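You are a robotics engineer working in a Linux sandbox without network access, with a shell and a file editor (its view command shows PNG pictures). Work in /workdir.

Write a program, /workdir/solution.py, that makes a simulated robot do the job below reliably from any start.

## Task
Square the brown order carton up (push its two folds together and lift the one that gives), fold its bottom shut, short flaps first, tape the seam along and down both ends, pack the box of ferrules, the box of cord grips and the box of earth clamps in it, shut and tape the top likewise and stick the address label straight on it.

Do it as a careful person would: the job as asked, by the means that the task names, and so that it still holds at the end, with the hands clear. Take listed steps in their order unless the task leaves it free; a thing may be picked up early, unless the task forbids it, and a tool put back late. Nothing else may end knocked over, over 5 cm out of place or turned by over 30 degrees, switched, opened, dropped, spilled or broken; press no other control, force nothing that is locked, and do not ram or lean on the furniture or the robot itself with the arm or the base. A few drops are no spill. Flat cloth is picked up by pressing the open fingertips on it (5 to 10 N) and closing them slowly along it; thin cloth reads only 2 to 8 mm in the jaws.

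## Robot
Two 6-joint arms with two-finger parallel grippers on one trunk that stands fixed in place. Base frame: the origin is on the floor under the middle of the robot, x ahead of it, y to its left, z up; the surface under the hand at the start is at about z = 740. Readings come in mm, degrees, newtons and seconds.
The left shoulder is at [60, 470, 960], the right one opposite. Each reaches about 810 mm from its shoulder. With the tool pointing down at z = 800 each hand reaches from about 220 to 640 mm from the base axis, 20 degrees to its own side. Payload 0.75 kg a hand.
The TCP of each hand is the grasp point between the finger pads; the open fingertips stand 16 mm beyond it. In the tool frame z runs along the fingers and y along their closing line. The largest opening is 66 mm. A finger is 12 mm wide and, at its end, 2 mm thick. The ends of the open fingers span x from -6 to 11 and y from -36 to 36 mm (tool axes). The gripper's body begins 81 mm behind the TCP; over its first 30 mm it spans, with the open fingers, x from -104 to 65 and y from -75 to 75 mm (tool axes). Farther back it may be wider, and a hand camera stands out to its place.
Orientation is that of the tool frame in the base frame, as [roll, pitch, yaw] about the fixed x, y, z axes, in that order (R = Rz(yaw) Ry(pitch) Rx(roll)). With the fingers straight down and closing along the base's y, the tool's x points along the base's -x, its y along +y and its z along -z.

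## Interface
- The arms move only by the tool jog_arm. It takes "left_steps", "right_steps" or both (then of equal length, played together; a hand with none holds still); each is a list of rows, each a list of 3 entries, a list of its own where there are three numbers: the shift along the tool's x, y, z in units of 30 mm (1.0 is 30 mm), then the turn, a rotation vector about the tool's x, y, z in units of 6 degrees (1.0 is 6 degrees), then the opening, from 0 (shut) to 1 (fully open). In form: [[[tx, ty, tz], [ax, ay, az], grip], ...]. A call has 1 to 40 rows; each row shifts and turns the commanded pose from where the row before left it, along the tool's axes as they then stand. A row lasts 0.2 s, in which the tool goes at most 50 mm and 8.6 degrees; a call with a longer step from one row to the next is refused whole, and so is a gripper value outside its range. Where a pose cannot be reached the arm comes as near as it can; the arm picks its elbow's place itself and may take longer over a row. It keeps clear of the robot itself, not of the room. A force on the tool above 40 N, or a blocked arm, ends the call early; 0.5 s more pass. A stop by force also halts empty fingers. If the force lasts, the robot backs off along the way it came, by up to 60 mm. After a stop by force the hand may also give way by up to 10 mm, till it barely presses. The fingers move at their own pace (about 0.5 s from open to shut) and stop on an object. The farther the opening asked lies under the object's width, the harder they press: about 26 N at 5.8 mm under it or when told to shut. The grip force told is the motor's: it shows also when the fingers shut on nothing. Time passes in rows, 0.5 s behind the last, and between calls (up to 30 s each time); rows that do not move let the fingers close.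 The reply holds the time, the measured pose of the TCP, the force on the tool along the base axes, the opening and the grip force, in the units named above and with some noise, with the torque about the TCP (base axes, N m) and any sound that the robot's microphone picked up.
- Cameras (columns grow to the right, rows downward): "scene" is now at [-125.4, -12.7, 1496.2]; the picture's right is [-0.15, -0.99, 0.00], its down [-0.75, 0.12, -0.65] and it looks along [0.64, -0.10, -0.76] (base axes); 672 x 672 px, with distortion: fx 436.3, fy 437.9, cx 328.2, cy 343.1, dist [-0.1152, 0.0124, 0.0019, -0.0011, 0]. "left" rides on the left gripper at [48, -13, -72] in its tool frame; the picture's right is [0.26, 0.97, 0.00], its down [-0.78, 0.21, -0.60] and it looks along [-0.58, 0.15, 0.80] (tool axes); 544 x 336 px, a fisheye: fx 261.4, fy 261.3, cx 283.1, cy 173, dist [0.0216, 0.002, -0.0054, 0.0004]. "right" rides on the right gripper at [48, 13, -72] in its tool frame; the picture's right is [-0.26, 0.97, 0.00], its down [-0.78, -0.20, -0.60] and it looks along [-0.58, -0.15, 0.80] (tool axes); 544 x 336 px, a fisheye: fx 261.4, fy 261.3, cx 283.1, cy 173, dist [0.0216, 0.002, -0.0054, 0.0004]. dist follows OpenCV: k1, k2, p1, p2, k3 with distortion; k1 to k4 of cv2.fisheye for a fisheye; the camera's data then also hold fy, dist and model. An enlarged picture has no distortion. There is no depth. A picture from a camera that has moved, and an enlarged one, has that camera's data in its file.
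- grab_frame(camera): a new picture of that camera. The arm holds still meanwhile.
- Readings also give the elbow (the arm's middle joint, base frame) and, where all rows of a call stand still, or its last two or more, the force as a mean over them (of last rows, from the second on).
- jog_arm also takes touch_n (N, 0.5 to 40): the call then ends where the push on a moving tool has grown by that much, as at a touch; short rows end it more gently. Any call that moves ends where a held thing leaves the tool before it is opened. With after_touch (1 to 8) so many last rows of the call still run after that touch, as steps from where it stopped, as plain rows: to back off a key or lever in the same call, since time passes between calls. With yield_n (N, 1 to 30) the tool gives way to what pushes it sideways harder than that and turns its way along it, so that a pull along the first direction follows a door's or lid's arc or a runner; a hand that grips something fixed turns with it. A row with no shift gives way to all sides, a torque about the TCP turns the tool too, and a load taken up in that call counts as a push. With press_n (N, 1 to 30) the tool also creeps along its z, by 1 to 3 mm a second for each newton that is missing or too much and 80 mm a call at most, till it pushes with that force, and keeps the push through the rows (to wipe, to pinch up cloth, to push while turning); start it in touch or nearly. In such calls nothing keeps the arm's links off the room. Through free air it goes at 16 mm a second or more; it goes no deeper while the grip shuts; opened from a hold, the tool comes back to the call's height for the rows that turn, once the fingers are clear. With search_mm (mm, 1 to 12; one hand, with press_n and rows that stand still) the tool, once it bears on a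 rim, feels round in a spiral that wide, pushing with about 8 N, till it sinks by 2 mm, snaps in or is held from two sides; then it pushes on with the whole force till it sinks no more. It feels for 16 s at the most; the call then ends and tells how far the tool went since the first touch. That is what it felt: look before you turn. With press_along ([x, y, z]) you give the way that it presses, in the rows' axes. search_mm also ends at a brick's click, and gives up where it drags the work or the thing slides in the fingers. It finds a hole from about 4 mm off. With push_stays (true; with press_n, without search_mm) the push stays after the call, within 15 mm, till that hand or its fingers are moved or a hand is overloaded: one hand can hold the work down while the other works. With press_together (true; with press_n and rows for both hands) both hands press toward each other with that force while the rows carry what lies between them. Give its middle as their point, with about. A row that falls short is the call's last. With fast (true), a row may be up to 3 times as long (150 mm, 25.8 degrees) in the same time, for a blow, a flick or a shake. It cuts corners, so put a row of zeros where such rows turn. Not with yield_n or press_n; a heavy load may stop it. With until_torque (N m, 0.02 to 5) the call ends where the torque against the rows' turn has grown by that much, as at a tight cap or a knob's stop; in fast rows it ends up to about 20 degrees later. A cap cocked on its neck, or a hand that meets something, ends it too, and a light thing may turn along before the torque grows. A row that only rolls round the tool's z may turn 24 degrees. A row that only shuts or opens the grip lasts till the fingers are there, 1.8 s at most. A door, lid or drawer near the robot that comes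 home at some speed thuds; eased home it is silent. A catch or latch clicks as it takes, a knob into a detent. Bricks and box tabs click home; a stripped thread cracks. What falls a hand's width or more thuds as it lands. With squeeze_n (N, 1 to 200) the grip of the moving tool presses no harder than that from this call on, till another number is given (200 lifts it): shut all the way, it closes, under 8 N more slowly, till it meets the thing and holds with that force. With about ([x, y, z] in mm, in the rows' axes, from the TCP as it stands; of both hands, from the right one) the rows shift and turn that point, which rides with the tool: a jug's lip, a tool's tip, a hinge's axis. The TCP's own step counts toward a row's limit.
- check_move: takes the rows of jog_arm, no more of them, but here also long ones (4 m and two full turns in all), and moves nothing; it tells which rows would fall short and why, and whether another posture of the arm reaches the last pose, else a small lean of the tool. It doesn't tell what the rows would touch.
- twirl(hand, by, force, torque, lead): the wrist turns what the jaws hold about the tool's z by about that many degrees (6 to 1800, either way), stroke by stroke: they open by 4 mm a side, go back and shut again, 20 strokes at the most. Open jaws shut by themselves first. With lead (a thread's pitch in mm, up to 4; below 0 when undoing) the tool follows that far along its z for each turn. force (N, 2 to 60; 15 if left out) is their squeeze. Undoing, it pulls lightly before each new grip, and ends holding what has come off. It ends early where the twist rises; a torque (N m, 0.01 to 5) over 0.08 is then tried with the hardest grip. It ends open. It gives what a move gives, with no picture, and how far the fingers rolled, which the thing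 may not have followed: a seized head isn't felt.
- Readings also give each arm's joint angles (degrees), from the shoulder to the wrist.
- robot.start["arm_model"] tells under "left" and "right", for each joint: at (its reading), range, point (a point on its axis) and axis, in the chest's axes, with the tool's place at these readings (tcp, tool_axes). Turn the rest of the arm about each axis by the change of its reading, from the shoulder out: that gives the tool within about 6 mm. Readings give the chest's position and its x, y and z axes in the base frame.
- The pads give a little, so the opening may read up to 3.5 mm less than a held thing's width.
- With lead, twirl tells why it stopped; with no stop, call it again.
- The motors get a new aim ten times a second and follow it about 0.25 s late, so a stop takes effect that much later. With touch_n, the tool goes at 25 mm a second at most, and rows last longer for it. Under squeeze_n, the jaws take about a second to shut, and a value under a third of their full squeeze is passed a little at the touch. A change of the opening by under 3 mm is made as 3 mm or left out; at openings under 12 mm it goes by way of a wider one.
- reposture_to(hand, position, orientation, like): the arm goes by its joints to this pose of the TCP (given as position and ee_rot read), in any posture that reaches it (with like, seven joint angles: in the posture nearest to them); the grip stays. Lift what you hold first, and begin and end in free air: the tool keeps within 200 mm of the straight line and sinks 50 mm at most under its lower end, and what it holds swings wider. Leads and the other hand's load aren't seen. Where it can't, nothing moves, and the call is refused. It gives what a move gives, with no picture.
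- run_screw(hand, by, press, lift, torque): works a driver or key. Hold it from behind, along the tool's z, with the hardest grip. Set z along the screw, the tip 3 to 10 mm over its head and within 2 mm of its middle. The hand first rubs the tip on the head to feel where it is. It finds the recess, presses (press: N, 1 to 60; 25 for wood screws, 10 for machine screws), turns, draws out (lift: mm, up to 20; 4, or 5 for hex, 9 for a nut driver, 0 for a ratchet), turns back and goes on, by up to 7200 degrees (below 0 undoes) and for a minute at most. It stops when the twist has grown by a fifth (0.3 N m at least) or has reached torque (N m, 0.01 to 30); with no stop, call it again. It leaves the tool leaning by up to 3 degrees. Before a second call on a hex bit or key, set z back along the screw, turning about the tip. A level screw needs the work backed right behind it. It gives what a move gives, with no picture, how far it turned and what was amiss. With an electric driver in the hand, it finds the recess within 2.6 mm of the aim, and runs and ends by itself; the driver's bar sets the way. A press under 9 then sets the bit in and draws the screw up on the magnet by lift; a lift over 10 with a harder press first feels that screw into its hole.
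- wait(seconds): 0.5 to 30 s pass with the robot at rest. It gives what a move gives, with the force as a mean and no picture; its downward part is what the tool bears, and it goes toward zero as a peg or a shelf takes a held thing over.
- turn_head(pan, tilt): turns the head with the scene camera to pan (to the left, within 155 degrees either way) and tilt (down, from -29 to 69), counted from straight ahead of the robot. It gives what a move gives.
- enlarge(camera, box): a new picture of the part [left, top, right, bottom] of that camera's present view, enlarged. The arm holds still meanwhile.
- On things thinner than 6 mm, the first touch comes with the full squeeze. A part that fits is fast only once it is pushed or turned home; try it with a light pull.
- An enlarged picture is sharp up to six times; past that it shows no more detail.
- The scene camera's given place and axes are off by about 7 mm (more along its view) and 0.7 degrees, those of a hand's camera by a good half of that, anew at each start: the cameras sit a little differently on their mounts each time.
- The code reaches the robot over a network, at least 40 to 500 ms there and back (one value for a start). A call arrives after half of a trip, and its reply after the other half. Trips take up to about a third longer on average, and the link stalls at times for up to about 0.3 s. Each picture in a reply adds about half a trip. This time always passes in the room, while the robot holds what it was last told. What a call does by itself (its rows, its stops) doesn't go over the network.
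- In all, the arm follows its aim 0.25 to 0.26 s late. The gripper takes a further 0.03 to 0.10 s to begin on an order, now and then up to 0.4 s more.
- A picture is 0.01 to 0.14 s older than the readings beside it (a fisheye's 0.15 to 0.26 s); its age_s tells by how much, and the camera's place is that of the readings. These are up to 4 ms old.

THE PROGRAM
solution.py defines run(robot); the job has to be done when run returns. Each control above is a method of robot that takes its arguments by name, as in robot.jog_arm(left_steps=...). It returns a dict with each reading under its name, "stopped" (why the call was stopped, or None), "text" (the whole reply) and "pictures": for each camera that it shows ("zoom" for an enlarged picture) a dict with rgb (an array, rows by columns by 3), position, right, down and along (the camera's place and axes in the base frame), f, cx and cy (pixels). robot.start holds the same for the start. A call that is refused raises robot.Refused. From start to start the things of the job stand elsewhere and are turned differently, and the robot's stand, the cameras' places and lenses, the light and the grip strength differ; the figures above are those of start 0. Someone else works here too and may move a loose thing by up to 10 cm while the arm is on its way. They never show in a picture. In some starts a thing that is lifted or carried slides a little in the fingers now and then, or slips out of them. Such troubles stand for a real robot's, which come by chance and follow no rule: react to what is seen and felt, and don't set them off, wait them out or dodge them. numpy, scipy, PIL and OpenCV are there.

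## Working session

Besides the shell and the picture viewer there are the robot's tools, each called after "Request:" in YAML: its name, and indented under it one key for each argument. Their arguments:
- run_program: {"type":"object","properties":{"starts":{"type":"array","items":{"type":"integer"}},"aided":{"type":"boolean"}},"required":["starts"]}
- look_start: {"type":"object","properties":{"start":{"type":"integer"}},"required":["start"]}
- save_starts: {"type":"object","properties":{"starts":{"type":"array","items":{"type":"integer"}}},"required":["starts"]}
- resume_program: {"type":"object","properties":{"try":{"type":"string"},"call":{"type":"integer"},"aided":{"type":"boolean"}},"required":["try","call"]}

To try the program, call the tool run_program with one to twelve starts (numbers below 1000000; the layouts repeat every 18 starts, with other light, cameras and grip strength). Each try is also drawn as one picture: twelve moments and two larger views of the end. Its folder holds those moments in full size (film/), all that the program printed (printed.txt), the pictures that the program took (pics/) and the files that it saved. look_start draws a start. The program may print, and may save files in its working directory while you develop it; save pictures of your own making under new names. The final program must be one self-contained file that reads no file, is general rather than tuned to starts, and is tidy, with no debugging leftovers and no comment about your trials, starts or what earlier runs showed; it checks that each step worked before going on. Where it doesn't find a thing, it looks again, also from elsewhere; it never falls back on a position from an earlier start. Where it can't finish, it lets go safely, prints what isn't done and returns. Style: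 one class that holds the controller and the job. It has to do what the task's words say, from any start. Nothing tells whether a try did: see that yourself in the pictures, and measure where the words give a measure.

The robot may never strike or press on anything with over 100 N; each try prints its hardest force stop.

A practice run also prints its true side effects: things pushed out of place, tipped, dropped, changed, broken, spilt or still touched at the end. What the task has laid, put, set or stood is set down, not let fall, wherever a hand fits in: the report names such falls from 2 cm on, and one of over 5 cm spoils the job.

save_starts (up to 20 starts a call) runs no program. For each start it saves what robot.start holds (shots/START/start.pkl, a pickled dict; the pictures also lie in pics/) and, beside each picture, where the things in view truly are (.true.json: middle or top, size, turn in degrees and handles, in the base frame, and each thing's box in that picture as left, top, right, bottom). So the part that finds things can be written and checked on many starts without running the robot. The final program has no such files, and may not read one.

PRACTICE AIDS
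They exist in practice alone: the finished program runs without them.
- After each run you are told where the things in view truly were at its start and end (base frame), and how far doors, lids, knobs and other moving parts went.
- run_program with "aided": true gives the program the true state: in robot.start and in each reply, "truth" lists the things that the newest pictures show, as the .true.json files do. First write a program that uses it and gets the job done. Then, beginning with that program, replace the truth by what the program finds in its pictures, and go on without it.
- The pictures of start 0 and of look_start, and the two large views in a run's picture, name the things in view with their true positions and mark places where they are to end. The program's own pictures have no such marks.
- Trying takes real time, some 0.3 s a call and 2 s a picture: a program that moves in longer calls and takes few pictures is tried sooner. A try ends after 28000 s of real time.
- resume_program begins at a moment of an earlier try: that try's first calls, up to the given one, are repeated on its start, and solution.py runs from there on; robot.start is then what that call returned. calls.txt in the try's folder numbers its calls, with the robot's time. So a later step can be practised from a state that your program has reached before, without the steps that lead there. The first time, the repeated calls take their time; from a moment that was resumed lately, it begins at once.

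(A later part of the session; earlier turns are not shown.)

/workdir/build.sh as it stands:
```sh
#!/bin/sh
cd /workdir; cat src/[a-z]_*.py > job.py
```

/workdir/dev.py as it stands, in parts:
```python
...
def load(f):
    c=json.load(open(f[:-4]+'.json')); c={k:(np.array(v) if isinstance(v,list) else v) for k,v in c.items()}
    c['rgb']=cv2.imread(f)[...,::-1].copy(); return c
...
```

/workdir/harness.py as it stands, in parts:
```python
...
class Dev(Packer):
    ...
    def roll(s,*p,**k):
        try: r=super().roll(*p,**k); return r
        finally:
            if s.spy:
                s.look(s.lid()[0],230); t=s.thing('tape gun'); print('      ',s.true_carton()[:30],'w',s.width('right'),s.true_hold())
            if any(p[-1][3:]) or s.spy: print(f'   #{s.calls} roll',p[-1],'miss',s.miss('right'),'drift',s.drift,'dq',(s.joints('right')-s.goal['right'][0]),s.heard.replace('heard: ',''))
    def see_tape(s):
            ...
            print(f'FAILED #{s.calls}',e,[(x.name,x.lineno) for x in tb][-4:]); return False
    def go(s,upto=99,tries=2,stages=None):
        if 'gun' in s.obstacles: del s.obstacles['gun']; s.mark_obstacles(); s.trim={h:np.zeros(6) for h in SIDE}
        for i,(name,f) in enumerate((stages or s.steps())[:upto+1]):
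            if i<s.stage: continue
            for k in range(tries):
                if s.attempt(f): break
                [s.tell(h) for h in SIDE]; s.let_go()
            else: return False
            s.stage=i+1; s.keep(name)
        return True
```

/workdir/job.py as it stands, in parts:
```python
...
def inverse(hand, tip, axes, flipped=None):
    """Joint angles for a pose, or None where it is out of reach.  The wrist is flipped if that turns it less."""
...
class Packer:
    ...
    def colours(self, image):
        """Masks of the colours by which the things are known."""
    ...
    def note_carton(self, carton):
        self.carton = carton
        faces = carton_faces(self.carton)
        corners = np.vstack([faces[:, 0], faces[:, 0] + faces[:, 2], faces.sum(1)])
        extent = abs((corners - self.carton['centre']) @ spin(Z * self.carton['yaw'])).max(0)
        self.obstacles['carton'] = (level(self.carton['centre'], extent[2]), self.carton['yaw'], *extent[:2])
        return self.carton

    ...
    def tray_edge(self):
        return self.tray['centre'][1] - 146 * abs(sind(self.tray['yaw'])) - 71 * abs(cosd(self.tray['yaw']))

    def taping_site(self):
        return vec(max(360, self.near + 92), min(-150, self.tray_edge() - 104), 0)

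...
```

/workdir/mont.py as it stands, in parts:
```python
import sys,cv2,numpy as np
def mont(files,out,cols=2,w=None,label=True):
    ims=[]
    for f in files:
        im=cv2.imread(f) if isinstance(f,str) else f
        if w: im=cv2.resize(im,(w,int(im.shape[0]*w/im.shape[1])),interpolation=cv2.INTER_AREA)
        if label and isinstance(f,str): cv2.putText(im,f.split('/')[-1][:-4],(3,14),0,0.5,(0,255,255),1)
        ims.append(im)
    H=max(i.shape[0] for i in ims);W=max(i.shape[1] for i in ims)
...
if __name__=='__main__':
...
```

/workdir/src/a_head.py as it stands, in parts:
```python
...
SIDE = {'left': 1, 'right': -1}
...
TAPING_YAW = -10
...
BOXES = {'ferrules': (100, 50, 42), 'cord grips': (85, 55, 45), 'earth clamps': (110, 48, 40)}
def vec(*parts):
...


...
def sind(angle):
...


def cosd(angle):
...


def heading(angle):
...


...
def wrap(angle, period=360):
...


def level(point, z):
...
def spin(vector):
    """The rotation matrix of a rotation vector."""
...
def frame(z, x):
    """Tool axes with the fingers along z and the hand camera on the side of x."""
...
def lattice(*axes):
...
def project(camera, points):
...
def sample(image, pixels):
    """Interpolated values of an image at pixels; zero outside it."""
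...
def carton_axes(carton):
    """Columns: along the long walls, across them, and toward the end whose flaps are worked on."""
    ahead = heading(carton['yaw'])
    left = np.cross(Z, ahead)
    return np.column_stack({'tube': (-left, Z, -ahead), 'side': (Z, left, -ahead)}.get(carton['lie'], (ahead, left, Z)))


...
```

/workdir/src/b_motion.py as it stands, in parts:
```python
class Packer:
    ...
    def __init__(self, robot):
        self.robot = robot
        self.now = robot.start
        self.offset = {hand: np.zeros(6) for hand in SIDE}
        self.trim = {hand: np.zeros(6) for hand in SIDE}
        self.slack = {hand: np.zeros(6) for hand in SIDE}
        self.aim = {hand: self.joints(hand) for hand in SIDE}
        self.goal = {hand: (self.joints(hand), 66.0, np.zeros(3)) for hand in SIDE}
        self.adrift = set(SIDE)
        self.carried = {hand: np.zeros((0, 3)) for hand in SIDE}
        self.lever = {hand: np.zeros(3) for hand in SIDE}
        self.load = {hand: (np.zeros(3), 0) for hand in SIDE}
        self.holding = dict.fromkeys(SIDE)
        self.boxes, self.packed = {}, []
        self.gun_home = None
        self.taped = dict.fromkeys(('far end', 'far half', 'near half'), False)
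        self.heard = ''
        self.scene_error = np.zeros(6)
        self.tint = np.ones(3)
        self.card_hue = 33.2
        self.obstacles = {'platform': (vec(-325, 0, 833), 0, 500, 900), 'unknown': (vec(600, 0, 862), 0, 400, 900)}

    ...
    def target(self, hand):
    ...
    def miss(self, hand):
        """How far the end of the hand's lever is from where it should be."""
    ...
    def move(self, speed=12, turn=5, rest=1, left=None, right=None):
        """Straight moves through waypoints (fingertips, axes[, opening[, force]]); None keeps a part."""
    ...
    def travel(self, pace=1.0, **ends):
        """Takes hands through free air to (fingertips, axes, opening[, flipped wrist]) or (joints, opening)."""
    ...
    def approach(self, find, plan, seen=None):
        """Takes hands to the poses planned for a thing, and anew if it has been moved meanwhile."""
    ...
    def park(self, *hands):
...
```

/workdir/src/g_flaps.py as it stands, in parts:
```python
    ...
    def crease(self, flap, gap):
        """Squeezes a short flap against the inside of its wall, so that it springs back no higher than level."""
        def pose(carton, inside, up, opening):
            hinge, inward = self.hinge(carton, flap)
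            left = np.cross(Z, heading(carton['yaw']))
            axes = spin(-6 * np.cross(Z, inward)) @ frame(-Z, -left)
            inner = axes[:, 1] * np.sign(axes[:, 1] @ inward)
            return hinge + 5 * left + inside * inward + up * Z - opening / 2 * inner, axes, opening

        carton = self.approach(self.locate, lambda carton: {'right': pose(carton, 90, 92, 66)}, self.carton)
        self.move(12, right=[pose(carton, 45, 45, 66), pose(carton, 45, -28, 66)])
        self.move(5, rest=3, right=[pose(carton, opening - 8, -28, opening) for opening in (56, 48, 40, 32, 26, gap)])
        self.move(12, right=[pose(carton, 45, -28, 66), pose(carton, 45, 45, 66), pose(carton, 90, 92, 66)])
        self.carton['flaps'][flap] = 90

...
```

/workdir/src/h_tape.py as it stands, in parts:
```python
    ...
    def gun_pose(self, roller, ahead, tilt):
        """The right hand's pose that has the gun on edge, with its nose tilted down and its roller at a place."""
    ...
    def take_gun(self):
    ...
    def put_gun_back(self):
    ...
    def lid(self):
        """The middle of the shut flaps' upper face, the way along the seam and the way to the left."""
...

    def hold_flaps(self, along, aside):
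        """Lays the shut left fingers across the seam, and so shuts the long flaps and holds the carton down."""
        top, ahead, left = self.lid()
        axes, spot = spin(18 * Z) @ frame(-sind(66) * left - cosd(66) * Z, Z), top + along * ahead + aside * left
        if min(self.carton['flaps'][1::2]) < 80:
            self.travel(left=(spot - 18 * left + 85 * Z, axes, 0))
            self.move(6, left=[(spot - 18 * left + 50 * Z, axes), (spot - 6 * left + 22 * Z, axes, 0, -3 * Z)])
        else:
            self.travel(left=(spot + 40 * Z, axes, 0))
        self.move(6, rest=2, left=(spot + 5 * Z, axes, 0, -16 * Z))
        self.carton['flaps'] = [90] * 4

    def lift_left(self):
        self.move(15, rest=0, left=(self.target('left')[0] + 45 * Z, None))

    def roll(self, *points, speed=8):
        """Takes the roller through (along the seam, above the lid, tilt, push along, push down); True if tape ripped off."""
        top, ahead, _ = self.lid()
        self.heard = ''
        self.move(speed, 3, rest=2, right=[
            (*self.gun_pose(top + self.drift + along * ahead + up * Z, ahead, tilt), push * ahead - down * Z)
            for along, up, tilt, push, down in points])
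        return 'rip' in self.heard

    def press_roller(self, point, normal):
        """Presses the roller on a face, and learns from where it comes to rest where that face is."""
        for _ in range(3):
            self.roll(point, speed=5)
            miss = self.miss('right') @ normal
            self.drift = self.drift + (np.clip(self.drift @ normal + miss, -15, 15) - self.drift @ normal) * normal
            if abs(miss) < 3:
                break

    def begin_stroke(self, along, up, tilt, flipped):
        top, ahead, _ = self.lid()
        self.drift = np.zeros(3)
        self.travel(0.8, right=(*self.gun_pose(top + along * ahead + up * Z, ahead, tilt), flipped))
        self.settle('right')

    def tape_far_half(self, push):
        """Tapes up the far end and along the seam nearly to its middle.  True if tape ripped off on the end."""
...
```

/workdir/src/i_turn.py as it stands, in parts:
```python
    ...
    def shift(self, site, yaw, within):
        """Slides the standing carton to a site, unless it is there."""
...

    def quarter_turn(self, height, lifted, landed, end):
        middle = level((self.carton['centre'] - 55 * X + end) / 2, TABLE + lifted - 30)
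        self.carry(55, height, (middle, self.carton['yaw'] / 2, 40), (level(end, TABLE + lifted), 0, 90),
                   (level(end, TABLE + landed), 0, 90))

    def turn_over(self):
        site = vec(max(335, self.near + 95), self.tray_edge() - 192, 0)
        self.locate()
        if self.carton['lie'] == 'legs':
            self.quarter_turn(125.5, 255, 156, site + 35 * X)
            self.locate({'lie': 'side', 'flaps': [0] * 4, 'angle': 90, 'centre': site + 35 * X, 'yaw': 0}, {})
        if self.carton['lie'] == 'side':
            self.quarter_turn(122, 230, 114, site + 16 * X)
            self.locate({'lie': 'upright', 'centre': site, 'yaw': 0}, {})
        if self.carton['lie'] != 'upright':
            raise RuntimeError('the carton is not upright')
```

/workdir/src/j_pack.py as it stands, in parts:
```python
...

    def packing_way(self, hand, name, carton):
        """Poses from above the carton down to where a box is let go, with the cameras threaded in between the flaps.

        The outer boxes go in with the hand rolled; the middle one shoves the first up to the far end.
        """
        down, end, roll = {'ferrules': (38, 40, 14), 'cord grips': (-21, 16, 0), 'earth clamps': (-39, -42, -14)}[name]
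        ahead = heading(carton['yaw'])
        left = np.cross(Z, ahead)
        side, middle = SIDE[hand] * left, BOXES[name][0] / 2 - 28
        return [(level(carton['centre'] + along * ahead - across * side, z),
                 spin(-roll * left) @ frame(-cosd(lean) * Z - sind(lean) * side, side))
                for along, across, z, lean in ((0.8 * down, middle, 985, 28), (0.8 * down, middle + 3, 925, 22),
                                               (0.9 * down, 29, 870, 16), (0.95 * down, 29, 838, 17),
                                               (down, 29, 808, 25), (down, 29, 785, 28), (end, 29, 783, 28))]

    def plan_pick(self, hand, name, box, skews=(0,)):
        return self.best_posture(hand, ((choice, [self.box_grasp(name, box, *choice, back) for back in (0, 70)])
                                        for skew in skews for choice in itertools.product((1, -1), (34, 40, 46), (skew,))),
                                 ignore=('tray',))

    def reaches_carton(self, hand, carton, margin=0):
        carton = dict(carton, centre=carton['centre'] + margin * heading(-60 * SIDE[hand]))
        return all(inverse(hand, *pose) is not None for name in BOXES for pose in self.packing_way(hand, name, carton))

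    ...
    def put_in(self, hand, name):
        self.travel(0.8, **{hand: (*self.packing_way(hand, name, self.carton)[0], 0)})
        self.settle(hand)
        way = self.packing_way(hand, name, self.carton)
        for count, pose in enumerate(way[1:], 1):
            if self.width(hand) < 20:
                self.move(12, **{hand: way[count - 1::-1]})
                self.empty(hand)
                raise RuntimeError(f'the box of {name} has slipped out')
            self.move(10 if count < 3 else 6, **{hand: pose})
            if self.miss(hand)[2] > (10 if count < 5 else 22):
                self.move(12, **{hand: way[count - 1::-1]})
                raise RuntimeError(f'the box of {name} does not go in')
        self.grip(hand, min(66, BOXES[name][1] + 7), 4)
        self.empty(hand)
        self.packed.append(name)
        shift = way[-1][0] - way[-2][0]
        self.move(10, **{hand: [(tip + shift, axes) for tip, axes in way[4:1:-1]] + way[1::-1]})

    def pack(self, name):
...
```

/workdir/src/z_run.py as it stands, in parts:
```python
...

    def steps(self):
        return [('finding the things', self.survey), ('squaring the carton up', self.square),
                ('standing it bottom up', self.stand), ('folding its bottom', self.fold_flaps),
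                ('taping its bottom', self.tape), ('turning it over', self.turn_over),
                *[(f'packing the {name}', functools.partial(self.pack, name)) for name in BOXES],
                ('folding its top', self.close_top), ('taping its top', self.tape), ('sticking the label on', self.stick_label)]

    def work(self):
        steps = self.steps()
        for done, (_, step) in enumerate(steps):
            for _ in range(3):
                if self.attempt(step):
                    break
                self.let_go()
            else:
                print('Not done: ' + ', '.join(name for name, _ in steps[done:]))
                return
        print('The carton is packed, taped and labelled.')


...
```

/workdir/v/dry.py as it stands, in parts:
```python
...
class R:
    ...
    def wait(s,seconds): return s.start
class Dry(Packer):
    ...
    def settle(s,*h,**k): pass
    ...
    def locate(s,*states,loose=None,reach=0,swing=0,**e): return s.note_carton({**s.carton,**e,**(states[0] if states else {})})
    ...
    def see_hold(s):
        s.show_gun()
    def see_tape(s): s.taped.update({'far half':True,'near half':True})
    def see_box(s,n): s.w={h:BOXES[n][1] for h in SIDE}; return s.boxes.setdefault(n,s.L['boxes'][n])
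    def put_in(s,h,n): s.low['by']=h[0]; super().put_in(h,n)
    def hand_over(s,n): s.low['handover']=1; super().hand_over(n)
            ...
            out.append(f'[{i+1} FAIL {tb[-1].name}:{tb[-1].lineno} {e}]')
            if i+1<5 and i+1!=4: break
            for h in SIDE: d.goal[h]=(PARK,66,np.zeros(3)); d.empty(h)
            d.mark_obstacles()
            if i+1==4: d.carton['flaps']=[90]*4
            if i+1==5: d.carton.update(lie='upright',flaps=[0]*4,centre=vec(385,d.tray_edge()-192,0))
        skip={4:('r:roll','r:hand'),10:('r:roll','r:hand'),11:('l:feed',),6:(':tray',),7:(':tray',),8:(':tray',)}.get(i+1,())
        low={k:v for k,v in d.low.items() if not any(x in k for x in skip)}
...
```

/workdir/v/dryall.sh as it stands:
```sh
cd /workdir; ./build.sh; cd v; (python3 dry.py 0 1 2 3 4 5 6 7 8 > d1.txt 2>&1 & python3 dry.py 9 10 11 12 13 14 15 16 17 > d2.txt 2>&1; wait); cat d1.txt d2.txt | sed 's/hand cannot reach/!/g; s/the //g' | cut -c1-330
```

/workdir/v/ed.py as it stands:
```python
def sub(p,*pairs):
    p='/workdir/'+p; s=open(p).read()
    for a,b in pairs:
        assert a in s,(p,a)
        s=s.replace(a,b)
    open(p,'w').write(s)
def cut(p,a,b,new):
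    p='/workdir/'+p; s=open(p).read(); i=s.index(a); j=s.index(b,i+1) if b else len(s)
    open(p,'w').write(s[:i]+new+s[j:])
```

```bash
cd /workdir && grep -n "upright" runs/087_start3/printed.txt | cut -c1-120 | head -4; python3 mont.py /tmp/m.png 3 520 runs/087_start3/fit0326.jpg runs/087_start3/fit0328.jpg runs/087_start3/fit0340.jpg; ls runs/074*/ runs/076*/ | head -40
```

```text
102:   #326 upright [ 304.1 -148.5] yaw -0.2 ang 92 [0 0 0 0] q0.43 f0.79 | err [-6.6  2.5] -0.2 z797 tilt 90 th 88.6 bB
104:   #328 upright [ 304.1 -148.5] yaw -0.2 ang 92 [0 0 0 0] q0.42 f0.79 | err [-6.6  2.5] -0.2 z797 tilt 90 th 88.6 bB
105:   #329 upright [ 304.1 -148.5] yaw -0.2 ang 92 [0 0 0 0] q0.42 f0.79 | err [-6.6  2.5] -0.2 z797 tilt 90 th 88.6 bB
106:   #331 upright [ 304.1 -148.5] yaw -0.2 ang 92 [0 0 0 0] q0.42 f0.74 | err [-6.6  2.5] -0.2 z797 tilt 90 th 88.6 bB
runs/074_start3/:
calls.txt
film
film.png
log.pkl
pics
printed.txt
solution.py

runs/076_start3/:
calls.txt
film
film.png
log.pkl
pics
printed.txt
solution.py
```

View /tmp/m.png

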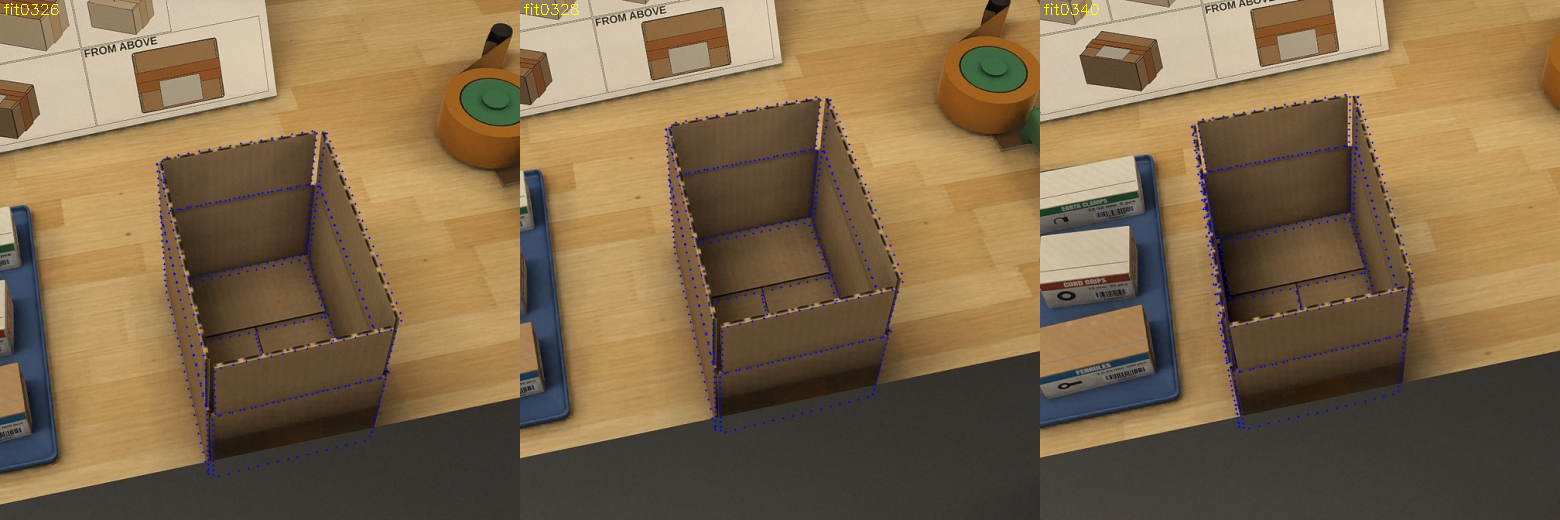

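```bash
cd /workdir && python3 - <<'E'
import cv2,numpy as np
o=[]
for f in ('087_start3/fit0326','087_start3/fit0340','091_start3/fit0347','091_start3/fit0434'):
    a=cv2.imread(f'runs/{f}.jpg')[400:660,220:540].astype(float)
    o.append(cv2.resize(np.clip(a*2.2,0,255).astype(np.uint8),None,fx=1.25,fy=1.25))
cv2.imwrite('/tmp/m.png',np.hstack(o))
E
```

```text
(no output)
```

View /tmp/m.png

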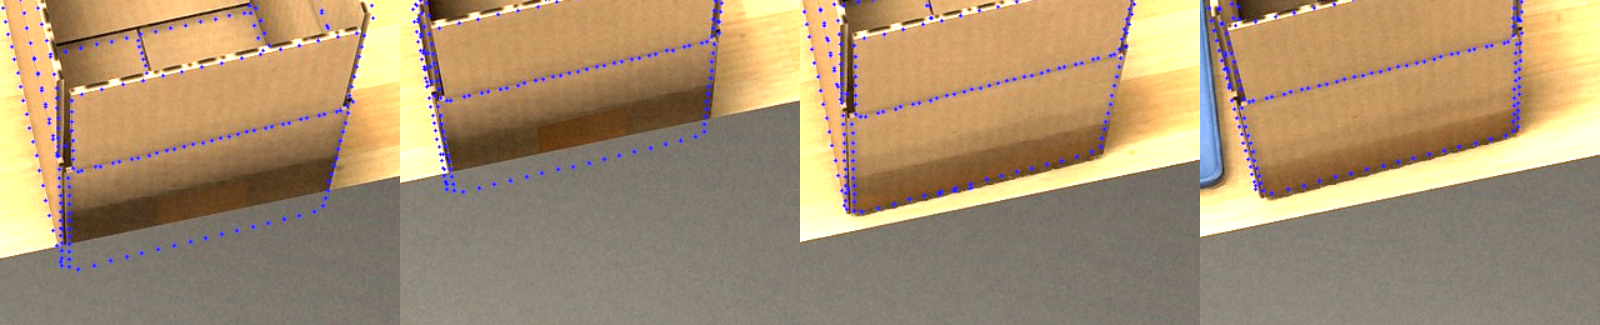

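```bash
cd /workdir
python3 - <<'E'
import sys; sys.path.insert(0,'v')
from ed import *
sub('src/b_motion.py',("        self.taped = dict.fromkeys(('far end', 'far half', 'near half'), False)\n",""))
sub('src/a_head.py',("""    return np.column_stack({'tube': (-left, Z, -ahead), 'side': (Z, left, -ahead)}.get(carton['lie'], (ahead, left, Z)))
""","""    if carton['lie'] == 'side':
        return np.column_stack([Z, left, -ahead]) @ spin((90 - carton['angle']) * Z)
    return np.column_stack((-left, Z, -ahead) if carton['lie'] == 'tube' else (ahead, left, Z))
"""))
cut('src/h_tape.py','    def hold_flaps(',None,'''    def hold_flaps(self, along, aside):
        """Lays the shut left fingers across the seam, and so shuts the long flaps and holds the carton down."""
        top, ahead, left = self.lid()
        spot = top + along * ahead + aside * left
        axes = frame(-sind(66) * heading(self.carton['yaw'] + 112) - cosd(66) * Z, Z)
        if min(self.carton['flaps'][1::2]) < 80:
            self.travel(left=(spot - 18 * left + 85 * Z, axes, 0))
            self.move(6, left=[(spot - 18 * left + 50 * Z, axes), (spot - 6 * left + 22 * Z, axes, 0, -3 * Z)])
        else:
            self.travel(left=(spot + 40 * Z, axes, 0))
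        self.move(6, rest=2, left=(spot + 5 * Z, axes, 0, -16 * Z))
        self.locate({'flaps': [90] * 4}, reach=15)

    def roll(self, *points, speed):
        """Takes the roller through (along the seam, above the lid, tilt, push along, push down); True if tape ripped off."""
        top, ahead, _ = self.lid()
        self.heard = ''
        self.move(speed, 3, rest=2, right=[
            (*self.gun_pose(top + along * ahead + up * Z, ahead, tilt), push * ahead - down * Z)
            for along, up, tilt, push, down in points])
        return 'rip' in self.heard

    def stroke(self, start, firmer):
        """Draws the roller from a place on the seam along it and down the near end."""
        top, ahead, _ = self.lid()
        self.travel(0.8, right=(*self.gun_pose(top + start * ahead + 55 * Z, ahead, 24), True))
        self.settle('right')
        self.roll((start, 20, 24, 0, 0), speed=12)
        for up in (8, 4, 0):
            if self.roll((start, up - firmer, 24, 0, 5), speed=5) or self.miss('right')[2] > 4:
                break
        self.roll((-98, up - firmer, 20, -0.5, 5), (-111, 7, 18, 1, 3), (-118, -2, 17, 2, 1), (-119, -12, 17, 0, 0), speed=7)
        for along in (-115, -110, -105):
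            if self.roll((along + firmer, -12, 17, 4.6, 0), speed=5):
                break
        along += firmer + 4
        self.roll((along, 0, 17, 4.6, 0), (along, -50, 20, 4.6, 1), speed=5)
        self.roll((-135, -45, 20, 0, 0), (-150, 40, 22, 0, 0), speed=15)

    def see_tape(self, reach):
        """Whether tape runs down the near end, and along the seam as far as reach."""
        self.locate({'flaps': [90] * 4}, {'flaps': [90, 45, 90, 45]})
        axes, top = carton_axes(self.carton).T, self.lid()[0]
        seam = top + lattice(np.arange(-90, reach + 1, 10), (-12, 12), (0,)) @ axes
        end = top + lattice((-103.5,), (-12, 12), (-12, -22, -32)) @ axes
        tape = self.colours(self.view['rgb'])['orange']
        seam, end = (sample(tape, project(self.view, points)) > 0.5 for points in (seam, end))
        return seam.reshape(-1, 2).any(1).all() and end.mean() > 0.6

    def tape(self, first):
        """Shuts the long flaps and tapes the near part of the seam; the second strip overlaps the first."""
        for firmer in (0, 3, 6):
            self.shift(self.taping_site(), TAPING_YAW, 30)
            self.take_gun()
            self.see_hold()
            self.locate()
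            self.hold_flaps(*((32, -16) if first else (0, 48)))
            self.stroke(-18 if first else 50, firmer)
            self.move(15, rest=0, left=(self.target('left')[0] + 45 * Z, None))
            self.park('left')
            self.see_hold()
            self.put_gun_back()
            self.park()
            if self.see_tape(-40 if first else 90):
                return
        raise RuntimeError('the tape does not cover the seam and its end')
''')
sub('src/i_turn.py',("""    def quarter_turn(self""",'''    def swivel(self, facing, turn):
        """Turns the carton clockwise with a fingertip of each hand, on the wall that faces some way and the opposite one."""
        def poses(carton, turned, gap, up=0):
            normal = facing + wrap(carton['yaw'] - facing, 90) - turned
            half, aside = (103.5, 44) if abs(wrap(carton['yaw'] - facing, 180)) < 45 else (73.5, 62)
            spot = (half + gap) * heading(normal) + aside * heading(normal - 90)
            middle = level(carton['centre'], self.lid()[0][2] - 28 + up)
            return {'left': (middle + spot, frame(cosd(30) * heading(-62 - turned / 8) - sind(30) * Z, Z), 0),
                    'right': (middle - spot, frame(sind(25) * heading(normal) - cosd(25) * Z, -X), 0)}

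        carton = self.approach(self.locate, lambda carton: poses(carton, 0, 26, 65), self.carton)
        way = [poses(carton, 0, 22), *[poses(carton, turned, 3) for turned in np.linspace(0, turn, 10)],
               poses(carton, turn, 24), poses(carton, turn, 30, 70)]
        self.move(8, **{hand: [both[hand] for both in way] for hand in SIDE})
        self.park()
        self.locate({'yaw': carton['yaw'] - turn}, {'yaw': carton['yaw'] - turn / 2}, {})

    def turn_round(self):
        """Brings the far end of the shut carton to the front."""
        site = self.taping_site()
        if self.locate()['yaw'] > -40 and self.carton['centre'][1] > self.tray_edge() - 138:
            self.shift(vec(site[0], self.tray_edge() - 150, 0), TAPING_YAW, 12)
        for _ in range(4):
            facing = 160 + wrap(self.carton['yaw'] - 160, 90)
            self.swivel(facing, min(facing - 90 - TAPING_YAW, self.carton['yaw'] + 180 - TAPING_YAW))
            if self.carton['yaw'] < TAPING_YAW - 160:
                self.note_carton(dict(self.carton, yaw=self.carton['yaw'] + 180))
                return
        raise RuntimeError('the carton does not turn round')

    def quarter_turn(self'''),
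("""            self.locate({'lie': 'side', 'flaps': [0] * 4, 'angle': 90, 'centre': site + 35 * X, 'yaw': 0}, {})
""","""            self.locate({'lie': 'side', 'flaps': [0] * 4, 'angle': 180 - self.carton['angle'], 'centre': site + 35 * X, 'yaw': 0}, {})
"""))
cut('src/j_pack.py','    def packing_way(','    def plan_pick(','''    def packing_way(self, hand, name, carton):
        """Poses down to where a box is let go and up again, with the cameras threaded in between the flaps.

        The outer boxes go in with the hand rolled, and each shoves those before it up to the far end.
        """
        def pose(along, across, z, lean):
            return (level(carton['centre'] + along * ahead - across * side, z),
                    spin(-roll * left) @ frame(-cosd(lean) * Z - sind(lean) * side, side))

        def shaft(along):
            return [pose(share * along, *rest) for share, *rest in (
                (0.8, middle, 985, 28), (0.8, middle + 3, 925, 22), (0.9, 29, 870, 16), (0.95, 29, 838, 17), (1, 29, 806, 25))]

        down, shove, end, roll = {'ferrules': (38, 40, 40, 14), 'cord grips': (-21, 20, 13, 0),
                                  'earth clamps': (-39, -26, -41, -14)}[name]
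        ahead = heading(carton['yaw'])
        left = np.cross(Z, ahead)
        side, middle = SIDE[hand] * left, BOXES[name][0] / 2 - 28
        return shaft(down) + [pose(shove, 29, 804, 25), pose(end, 29, 804, 25), pose(end, 29, 783, 28)], shaft(end)[::-1]

''')
sub('src/j_pack.py',("for pose in self.packing_way(hand, name, carton))","for pose in self.packing_way(hand, name, carton)[0])"),
("""        self.travel(0.8, **{hand: (*self.packing_way(hand, name, self.carton)[0], 0)})
        self.settle(hand)
        way = self.packing_way(hand, name, self.carton)
""","""        way, back = self.packing_way(hand, name, self.carton)
        self.travel(0.8, **{hand: (*way[0], 0)})
        self.settle(hand)
"""),
("""        shift = way[-1][0] - way[-2][0]
        self.move(10, **{hand: [(tip + shift, axes) for tip, axes in way[4:1:-1]] + way[1::-1]})
""","""        self.move(10, **{hand: back})
"""))
sub('src/g_flaps.py',("""        self.move(5, rest=3, right=[pose(carton, opening - 8, -28, opening) for opening in (56, 48, 40, 32, 26, gap)])
""","""        self.move(5, rest=3, right=[pose(carton, max(opening - 7, 14), -28, opening) for opening in (56, 48, 40, 32, 26, gap)])
        if carton['lie'] == 'upright':
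            self.now = self.robot.wait(seconds=6)
"""))
cut('src/z_run.py','    def steps(','    def work(','''    def steps(self):
        def taping(face):
            return [(f'taping one end of its {face}', functools.partial(self.tape, True)), ('turning it round', self.turn_round),
                    (f'taping the other end of its {face}', functools.partial(self.tape, False))]

        return [('finding the things', self.survey), ('squaring the carton up', self.square),
                ('standing it bottom up', self.stand), ('folding its bottom', self.fold_flaps), *taping('bottom'),
                ('turning it over', self.turn_over),
                *[(f'packing the {name}', functools.partial(self.pack, name)) for name in BOXES],
                ('folding its top', self.close_top), *taping('top'), ('sticking the label on', self.stick_label)]

''')
sub('harness.py',("""    def see_tape(s):
        super().see_tape(); print('   tape',s.taped)
""","""    def see_tape(s,reach):
        r=super().see_tape(reach); print('   tape',r); return r
"""),("'drift',s.drift,",""))
sub('v/dry.py',("""    def see_tape(s): s.taped.update({'far half':True,'near half':True})
""","""    def see_tape(s,r): return True
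"""),
("""            if i+1<5 and i+1!=4: break
""","""            if i+1<4: break
"""),
("""            if i+1==4: d.carton['flaps']=[90]*4
            if i+1==5: d.carton""","""            if i+1 in(4,12): d.carton['flaps']=[90]*4
            if i+1 in(5,13): d.carton['yaw']=-10
            if i+1==7: d.carton"""),
("skip={4:('r:roll','r:hand'),10:('r:roll','r:hand'),11:('l:feed',),6:(':tray',),7:(':tray',),8:(':tray',)}","skip={**dict.fromkeys((4,6,12,14),('r:roll','r:hand')),15:('l:feed',),**dict.fromkeys((8,9,10),(':tray',))}"))
E
sh v/dryall.sh | grep -v '^(\|^None'
```

```text
0 932s/5 1:l:tray=1 4:r:jump=20 [5 FAIL swivel:1350 left ! [ 307. -102.  896.]] 6:r:jump=20 7:l:tray=4 8:by=r 9:by=r 10:by=r 12:r:jump=20,r:plat=6 [13 FAIL swivel:1350 left ! [ 307. -102.  827.]] 14:r:jump=20,r:plat=6
1 846s/4 1:l:tray=1 [5 FAIL swivel:1350 left ! [307. -60. 896.]] 7:l:tray=3 8:by=l 9:by=l 10:by=l 12:r:plat=6 [13 FAIL swivel:1350 left ! [290. -59. 827.]] 14:r:plat=6
2 876s/5 1:l:tray=1 [5 FAIL swivel:1350 left ! [307. -60. 896.]] 7:l:tray=3 8:by=l 9:by=l 10:by=l 12:r:plat=6 [13 FAIL swivel:1350 left ! [290. -59. 827.]] 14:r:plat=6
3 837s/4 1:l:tray=1 4:r:jump=25 [5 FAIL swivel:1350 left ! [307. -60. 896.]] 6:r:jump=25 7:l:tray=3 8:by=l 9:by=l 10:by=l 12:r:jump=25,r:plat=6 [13 FAIL swivel:1350 left ! [290. -59. 827.]] 14:r:jump=25,r:plat=6
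4 932s/6 1:l:tray=-2 [5 FAIL swivel:1347 right ! [ 512. -272.  960.]] 7:l:tray=3 8:by=r 9:by=r 10:handover=1,by=r 12:r:plat=6 [13 FAIL swivel:1350 left ! [ 322. -115.  827.]] 14:r:plat=6
5 850s/5 1:l:tray=7 [5 FAIL swivel:1350 left ! [307. -60. 896.]] 7:l:tray=7 8:by=l 9:by=l 10:by=l 12:r:plat=6 [13 FAIL swivel:1350 left ! [290. -59. 827.]] 14:r:plat=6
6 850s/5 1:l:tray=1 [5 FAIL swivel:1350 left ! [307. -60. 896.]] 7:l:tray=7 8:handover=1,by=r 9:by=r 10:by=r 12:r:plat=6 [13 FAIL swivel:1350 left ! [290. -59. 827.]] 14:r:plat=6
7 844s/5 1:l:tray=1 4:r:jump=21 [5 FAIL swivel:1350 left ! [307. -60. 896.]] 6:r:jump=21 7:l:tray=3 8:by=r 9:by=r 10:handover=1,by=r 12:r:jump=21,r:plat=6 [13 FAIL swivel:1350 left ! [290. -59. 827.]] 14:r:jump=21,r:plat=6
8 858s/5 1:l:tray=7 [5 FAIL swivel:1350 left ! [307. -60. 896.]] 7:l:tray=6 8:by=l 9:by=l 10:by=l 12:r:plat=6 [13 FAIL swivel:1350 left ! [290. -59. 827.]] 14:r:plat=6
9 871s/5 1:l:tray=5 [5 FAIL swivel:1350 left ! [307. -60. 896.]] 7:l:tray=3 8:by=l 9:by=l 10:by=l 12:r:plat=6 [13 FAIL swivel:1350 left ! [290. -59. 827.]] 14:r:plat=6
10 889s/5 1:l:tray=1 4:r:jump=24 [5 FAIL swivel:1350 left ! [307. -78. 896.]] 6:r:jump=24 7:l:tray=3 8:by=r 9:by=r 10:handover=1,by=r 12:r:jump=24,r:plat=6 [13 FAIL swivel:1350 left ! [307. -78. 827.]] 14:r:jump=24,r:plat=6 [15 FAIL stick_label:1545 label is out of reach]
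11 844s/4 1:l:tray=1 4:r:jump=20 [5 FAIL swivel:1350 left ! [307. -60. 896.]] 6:r:jump=20 7:l:tray=3 8:by=l 9:by=l 10:by=l 12:r:jump=20,r:plat=6 [13 FAIL swivel:1350 left ! [290. -59. 827.]] 14:r:jump=20,r:plat=6
12 848s/4 1:l:tray=1 [5 FAIL swivel:1350 left ! [307. -60. 896.]] 7:l:tray=3 8:by=r 9:by=r 10:handover=1,by=r 12:r:plat=6 [13 FAIL swivel:1350 left ! [290. -59. 827.]] 14:r:plat=6
13 500s/3 1:l:tray=-7,r:roll=-1 [4 FAIL hold_flaps:1240 left ! [ 386. -252. 1008.]] [5 FAIL swivel:1350 left ! [ 325. -137.  896.]] 6:r:plat=-1 [7 FAIL carry:1320 right ! [ 370. -361.  995.]] 8:by=r 9:by=r 10:by=r [11 FAIL carry:1315 left ! [ 403. -187.  855.]] [12 FAIL carry:1315 left ! [ 403. -187.  855.]] [13 FAIL swivel:1350
14 858s/5 1:l:tray=3 4:r:jump=23 [5 FAIL swivel:1350 left ! [307. -60. 896.]] 6:r:jump=23 8:by=l 9:by=l 10:by=l 12:r:jump=23,r:plat=6 [13 FAIL swivel:1350 left ! [290. -59. 827.]] 14:r:jump=23,r:plat=6
15 791s/5 1:l:tray=3 [5 FAIL swivel:1350 left ! [307. -60. 896.]] 8:by=r [9 FAIL set_box_down:1462 left ! [349.  37. 842.]] 9:handover=1 [10 FAIL set_box_down:1466 left ! [376.  35. 826.]] 10:handover=1 11:l:tray=6 12:r:plat=6 [13 FAIL swivel:1350 left ! [290. -80. 827.]] 13:l:tray=6 14:r:plat=6 [15 FAIL stick_label:1545 label i
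16 937s/6 1:l:tray=1 [5 FAIL swivel:1350 left ! [325. -96. 896.]] 7:l:tray=3 8:by=r 9:by=r 10:by=r 12:r:plat=6 [13 FAIL swivel:1350 left ! [ 307. -104.  827.]] 14:r:plat=6
17 846s/5 1:l:tray=1 [5 FAIL swivel:1350 left ! [307. -60. 896.]] 7:l:tray=3 8:by=l 9:by=l 10:by=l 12:r:plat=6 [13 FAIL swivel:1350 left ! [290. -59. 827.]] 14:r:plat=6
```

```bash
cd /workdir && cat > v/sw.py <<'E'
import sys; sys.path.insert(0,'/workdir')
from job import *
np.set_printoptions(precision=0,suppress=True,linewidth=200)
for pitch,xs,h0 in ((30,1,-62),(45,1,-62),(50,1,-62),(50,-1,-62),(10,-1,-62)):
  print(pitch,xs)
  for c in (vec(360,-150,0),vec(360,-245,0),vec(392,-215,0)):
    for z in (896,827):
      o=[]
      for half,aside in ((103.5,44),(73.5,62)):
        for t in (0,45,90):
            n=170-t; spot=(half+3)*heading(n)+aside*heading(n-90)
            q=inverse('left',level(c,z)+spot,frame(cosd(pitch)*heading(h0-t/8)-sind(pitch)*Z,xs*Z))
            o.append('--' if q is None else '%d/%d/%d'%(q[2],q[3],q[4]))
      print('  ',c[:2],z,' '.join(f'{x:>12}' for x in o))
E
python3 v/sw.py
```

```text
30 1
   [ 360. -150.] 896   105/41/-15  110/-29/-15     91/97/21   106/26/-13  102/-45/-14     81/85/20
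   [ 360. -150.] 827   106/26/-23  110/-18/-25   92/-62/-24   106/15/-22  103/-27/-22    81/107/21
   [ 360. -245.] 896    79/-84/12    87/-36/-4     66/64/17     80/-88/9      78/81/4     50/45/21
   [ 360. -245.] 827    79/62/-14   87/-12/-12     66/88/15    80/50/-12    79/-33/-8     51/61/17
   [ 392. -215.] 896    85/-104/9    91/-55/-8     68/69/21     86/63/-5      82/93/9     53/52/23
   [ 392. -215.] 827    86/39/-13   91/-27/-15     68/89/19    86/25/-12   82/-46/-12     53/68/20
45 1
   [ 360. -150.] 896    95/-28/16    100/26/13     80/37/27    95/-18/14     92/26/17     68/30/31
   [ 360. -150.] 827     97/-61/8     102/73/6     82/51/21     97/-49/5      94/52/9     71/40/24
   [ 360. -245.] 896    65/-20/29           --     48/19/37    66/-15/27      64/7/27           --
   [ 360. -245.] 827    67/-27/21      77/8/13     52/24/29    69/-21/19     67/11/19           --
   [ 392. -215.] 896    72/-16/24     78/14/21     51/24/38     72/-9/23     68/15/26     24/18/50
   [ 392. -215.] 827    75/-24/16     81/24/13     54/30/30    75/-15/15     70/22/18     32/22/40
50 1
   [ 360. -150.] 896    90/-16/23     95/14/21     75/26/34    90/-10/22     87/16/24     62/22/38
   [ 360. -150.] 827    93/-28/14     98/26/11     78/34/26    93/-17/12     90/25/15     65/27/30
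   [ 360. -245.] 896    58/-14/38           --     38/14/48    59/-10/36      57/5/37           --
   [ 360. -245.] 827    61/-17/29           --     44/17/39    63/-13/28      60/6/28           --
   [ 392. -215.] 896    66/-10/33      73/9/30     42/18/47     66/-6/33     61/10/35           --
   [ 392. -215.] 827    70/-14/24     76/13/21     47/21/38     70/-8/24     65/13/27           --
50 -1
   [ 360. -150.] 896    89/-16/24     94/13/21     74/25/34     89/-9/23     86/15/25     60/21/39
   [ 360. -150.] 827    92/-26/15     97/25/12     77/33/26    92/-16/13     89/24/16     64/26/31
   [ 360. -245.] 896    56/-13/39      67/3/32     35/14/49    57/-10/37      55/5/38           --
   [ 360. -245.] 827    60/-17/30      70/4/23     41/16/40    61/-13/29      59/6/29           --
   [ 392. -215.] 896    65/-10/34      71/9/31     40/17/48     65/-6/33     60/10/36           --
   [ 392. -215.] 827    68/-13/25     75/12/22     45/21/39     68/-8/24     63/13/27           --
10 -1
   [ 360. -150.] 896   112/17/-45  116/-12/-47   98/-39/-43   112/10/-45  109/-17/-44   88/-41/-38
   [ 360. -150.] 827   109/15/-54  113/-11/-56   95/-35/-49    110/8/-53  106/-15/-52   86/-36/-44
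   [ 360. -245.] 896    87/27/-34    95/-5/-35   75/-39/-30    88/20/-33   87/-11/-31   62/-46/-25
   [ 360. -245.] 827    84/24/-40    92/-4/-42   72/-33/-35    85/17/-39    84/-9/-38   59/-39/-29
   [ 392. -215.] 896    93/18/-35   98/-13/-37   76/-46/-33    93/10/-35   89/-19/-34   64/-52/-28
   [ 392. -215.] 827    90/15/-42   95/-12/-45   74/-40/-38     91/9/-42   87/-16/-40   61/-45/-32
```

```bash
cd /workdir && python3 - <<'E'
import sys; sys.path.insert(0,'v')
from ed import *
cut('src/i_turn.py','    def swivel(','    def turn_round(','''    def swivel(self, facing, turn):
        """Turns the carton clockwise with a fingertip of each hand, on the wall that faces some way and the opposite one."""
        def poses(carton, turned, gap, up=0):
            normal = facing + wrap(carton['yaw'] - facing, 90) - turned
            half, aside = (103.5, 44) if abs(wrap(carton['yaw'] - facing, 180)) < 45 else (73.5, 62)
            spot = (half + gap) * heading(normal) + aside * heading(normal - 90)
            middle = level(carton['centre'], self.lid()[0][2] - 22 + up)
            return {'left': (middle + spot, frame(cosd(14) * heading(-72 + turned / 12) - sind(14) * Z, -Z), 0),
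                    'right': (middle - spot, frame(sind(16) * heading(normal) - cosd(16) * Z, -X), 0)}

        carton = self.approach(self.locate, lambda carton: {
            hand: (*pose, hand == 'left') for hand, pose in poses(carton, 0, 24, 50).items()}, self.carton)
        way = [poses(carton, 0, 20), *[poses(carton, turned, 3) for turned in np.linspace(0, turn, 10)],
               poses(carton, turn, 22), poses(carton, turn, 30, 60)]
        self.move(8, **{hand: [both[hand] for both in way] for hand in SIDE})
        self.park()
        self.locate({'yaw': carton['yaw'] - turn}, {'yaw': carton['yaw'] - turn / 2}, {})

''')
E
sh v/dryall.sh | grep -v '^(\|^None' | sed 's/[0-9]*:r:jump=[0-9]*,\?//g'; python3 - <<'E'
import pickle,numpy as np
np.set_printoptions(precision=0,suppress=True)
L=pickle.load(open('/workdir/v/layouts.pkl','rb'))
for n,l in (L.items() if isinstance(L,dict) else enumerate(L)):
    print(n,'near',l['near'],'far',round(l['far']),'tray',l['tray']['centre'][:2],round(l['tray']['yaw']),'gun',l['gun']['centre'][:2],round(l['gun']['yaw']),'lab',l['label']['centre'][:2],round(l['label']['yaw']),'cart',l['carton']['centre'][:2],round(l['carton']['yaw']))
E
```

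```text
0 1000s/8 1:l:tray=1   7:l:tray=4 8:by=r 9:by=r 10:by=r r:plat=6 13:l:plat=2 r:plat=6
1 915s/5 1:l:tray=1 7:l:tray=3 8:by=l 9:by=l 10:by=l 12:r:plat=6 13:l:plat=2 14:r:plat=6
2 944s/6 1:l:tray=1 7:l:tray=3 8:by=l 9:by=l 10:by=l 12:r:plat=6 13:l:plat=2 14:r:plat=6
3 905s/5 1:l:tray=1   7:l:tray=3 8:by=l 9:by=l 10:by=l r:plat=6 13:l:plat=2 r:plat=6
4 1003s/6 1:l:tray=-2 7:l:tray=3 8:by=r 9:by=r 10:handover=1,by=r 12:r:plat=6 13:l:plat=4 14:r:plat=6
5 918s/5 1:l:tray=7 7:l:tray=7 8:by=l 9:by=l 10:by=l 12:r:plat=6 13:l:plat=2 14:r:plat=6
6 918s/5 1:l:tray=1 7:l:tray=7 8:handover=1,by=r 9:by=r 10:by=r 12:r:plat=6 13:l:plat=2 14:r:plat=6
7 913s/6 1:l:tray=1   7:l:tray=3 8:by=r 9:by=r 10:handover=1,by=r r:plat=6 13:l:plat=2 r:plat=6
8 926s/5 1:l:tray=7 7:l:tray=6 8:by=l 9:by=l 10:by=l 12:r:plat=6 13:l:plat=2 14:r:plat=6
9 940s/7 1:l:tray=5 7:l:tray=3 8:by=l 9:by=l 10:by=l 12:r:plat=6 13:l:plat=2 14:r:plat=6
10 957s/6 1:l:tray=1   7:l:tray=3 8:by=r 9:by=r 10:handover=1,by=r r:plat=6 13:l:plat=2 r:plat=6 [15 FAIL stick_label:1546 label is out of reach]
11 912s/6 1:l:tray=1   7:l:tray=3 8:by=l 9:by=l 10:by=l r:plat=6 13:l:plat=2 r:plat=6
12 916s/5 1:l:tray=1 7:l:tray=3 8:by=r 9:by=r 10:handover=1,by=r 12:r:plat=6 13:l:plat=2 14:r:plat=6
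13 551s/3 1:l:tray=-7,r:roll=-1 [4 FAIL hold_flaps:1240 left ! [ 386. -252. 1008.]] 6:r:plat=-1 [7 FAIL carry:1320 right ! [ 370. -361.  995.]] 8:by=r 9:by=r 10:by=r [11 FAIL carry:1315 left ! [ 403. -187.  855.]] [12 FAIL carry:1315 left ! [ 403. -187.  855.]] [13 FAIL swivel:1351 left ! [ 447. -212.  833.]] 13:l:plat=2 [14 FAI
14 926s/5 1:l:tray=3   8:by=l 9:by=l 10:by=l r:plat=6 13:l:plat=2 r:plat=6
15 859s/5 1:l:tray=3 8:by=r [9 FAIL set_box_down:1463 left ! [349.  37. 842.]] 9:handover=1 [10 FAIL set_box_down:1467 left ! [376.  35. 826.]] 10:handover=1 11:l:tray=6 12:r:plat=6 13:l:tray=6,l:plat=2 14:r:plat=6 [15 FAIL stick_label:1546 label is out of reach]
16 1004s/6 1:l:tray=1 7:l:tray=3 8:by=r 9:by=r 10:by=r 12:r:plat=6 13:l:plat=2 14:r:plat=6
17 915s/5 1:l:tray=1 7:l:tray=3 8:by=l 9:by=l 10:by=l 12:r:plat=6 13:l:plat=2 14:r:plat=6
0 near 220.0 far 592 tray [388.  19.] 1 gun [ 492. -540.] 4 lab [476. 187.] -3 cart [ 404. -246.] -3
1 near 254.0 far 778 tray [441. 165.] 0 gun [ 463. -379.] 14 lab [519. 340.] -16 cart [ 432. -120.] -3
2 near 254.0 far 778 tray [442. 125.] 0 gun [ 474. -464.] 14 lab [511. 276.] 0 cart [ 458. -170.] 0
3 near 216.0 far 778 tray [391. 115.] 0 gun [ 501. -451.] 4 lab [470. 266.] 3 cart [ 403. -168.] 15
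4 near 288.0 far 666 tray [491.  15.] 0 gun [ 589. -545.] 4 lab [609. 164.] 4 cart [ 540. -265.] 0
5 near 214.0 far 778 tray [470. 170.] -1 gun [ 453. -432.] 2 lab [459. 330.] 0 cart [ 449. -119.] -20
6 near 220.0 far 620 tray [432.  98.] 4 gun [ 416. -480.] 8 lab [454. 275.] -1 cart [ 426. -169.] -1
7 near 222.0 far 638 tray [391.  65.] 0 gun [ 429. -520.] 1 lab [477. 228.] 3 cart [ 410. -227.] 0
8 near 236.0 far 778 tray [441. 173.] 4 gun [ 479. -443.] 0 lab [542. 338.] 0 cart [ 477. -116.] -5
9 near 236.0 far 778 tray [391. 115.] 0 gun [ 493. -483.] 14 lab [495. 262.] -1 cart [ 416. -168.] 2
10 near 214.0 far 652 tray [451.  41.] 0 gun [ 494. -541.] 0 lab [509. 208.] -7 cart [ 472. -250.] 0
11 near 224.0 far 778 tray [391. 215.] 0 gun [ 427. -371.] 5 lab [508. 385.] -3 cart [357. -68.] -20
12 near 236.0 far 680 tray [438.  64.] 0 gun [ 474. -495.] 7 lab [511. 224.] 31 cart [ 467. -210.] 11
13 near 228.0 far 598 tray [377. -23.] -1 gun [ 363. -601.] 11 lab [437. 147.] -6 cart [ 366. -306.] -21
14 near 238.0 far 778 tray [394. 177.] -3 gun [ 474. -396.] 2 lab [466. 345.] -10 cart [ 423. -120.] 10
15 near 240.0 far 778 tray [367. 127.] 88 gun [ 444. -517.] 8 lab [555. 250.] -11 cart [ 406. -195.] 0
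16 near 226.0 far 630 tray [391.  15.] 0 gun [ 429. -509.] 11 lab [464. 170.] 15 cart [ 385. -260.] -8
17 near 258.0 far 640 tray [432. 184.] 0 gun [ 459. -379.] 12 lab [536. 334.] 3 cart [ 475. -109.] 1
```

```bash
cd /workdir && sed -i "s/self.lid()\[0\]\[2\] - 22 + up/self.lid()[0][2] - 19 + up/" src/i_turn.py && ./build.sh && python3 - <<'E'
import sys; sys.path.insert(0,'v')
from ed import *
sub('harness.py',("""    def go(s,upto=99,tries=2,stages=None):
""","""    def go(s,*a,**k):
        out=sys.stdout; sys.stdout=open('log.txt','w',buffering=1); t=time.time()
        try: s.go2(*a,**k)
        except Exception: print('FAILED crash',traceback.format_exc()[-600:])
        finally: sys.stdout.close(); sys.stdout=out
        print('stage',s.stage,'real %.0f'%(time.time()-t)); print(''.join([l[:110].rstrip()+'\\n' for l in open('log.txt') if l.startswith('FAILED')][-3:]))
    def go2(s,upto=99,tries=2,stages=None):
"""))
E
ls ck; cat > solution.py <<'E'
import sys; sys.path.insert(0,'/workdir')
from harness import *
def run(robot):
    d=Dev(robot); d.verbose=('crease','put_in','stick_label','swivel','stroke','wedge'); d.go(tries=2)
E
python3 -c "import solution"; cd v; python3 dry.py 3 | tail -1
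```

```text
128.8_300_469_302.pkl
219.2_300_463_307.pkl
257.2_299_463_306.pkl
417.8_299_464_307.pkl
709.1_299_461_308.pkl
800.8_301_462_307.pkl
883.8_297_464_308.pkl
929.9_301_463_308.pkl
980.9_301_462_308.pkl
3 905s/5 1:l:tray=1 4:r:jump=25 6:r:jump=25 7:l:tray=3 8:by=l 9:by=l 10:by=l 12:r:jump=25,r:plat=6 13:l:plat=5 14:r:jump=25,r:plat=6
```

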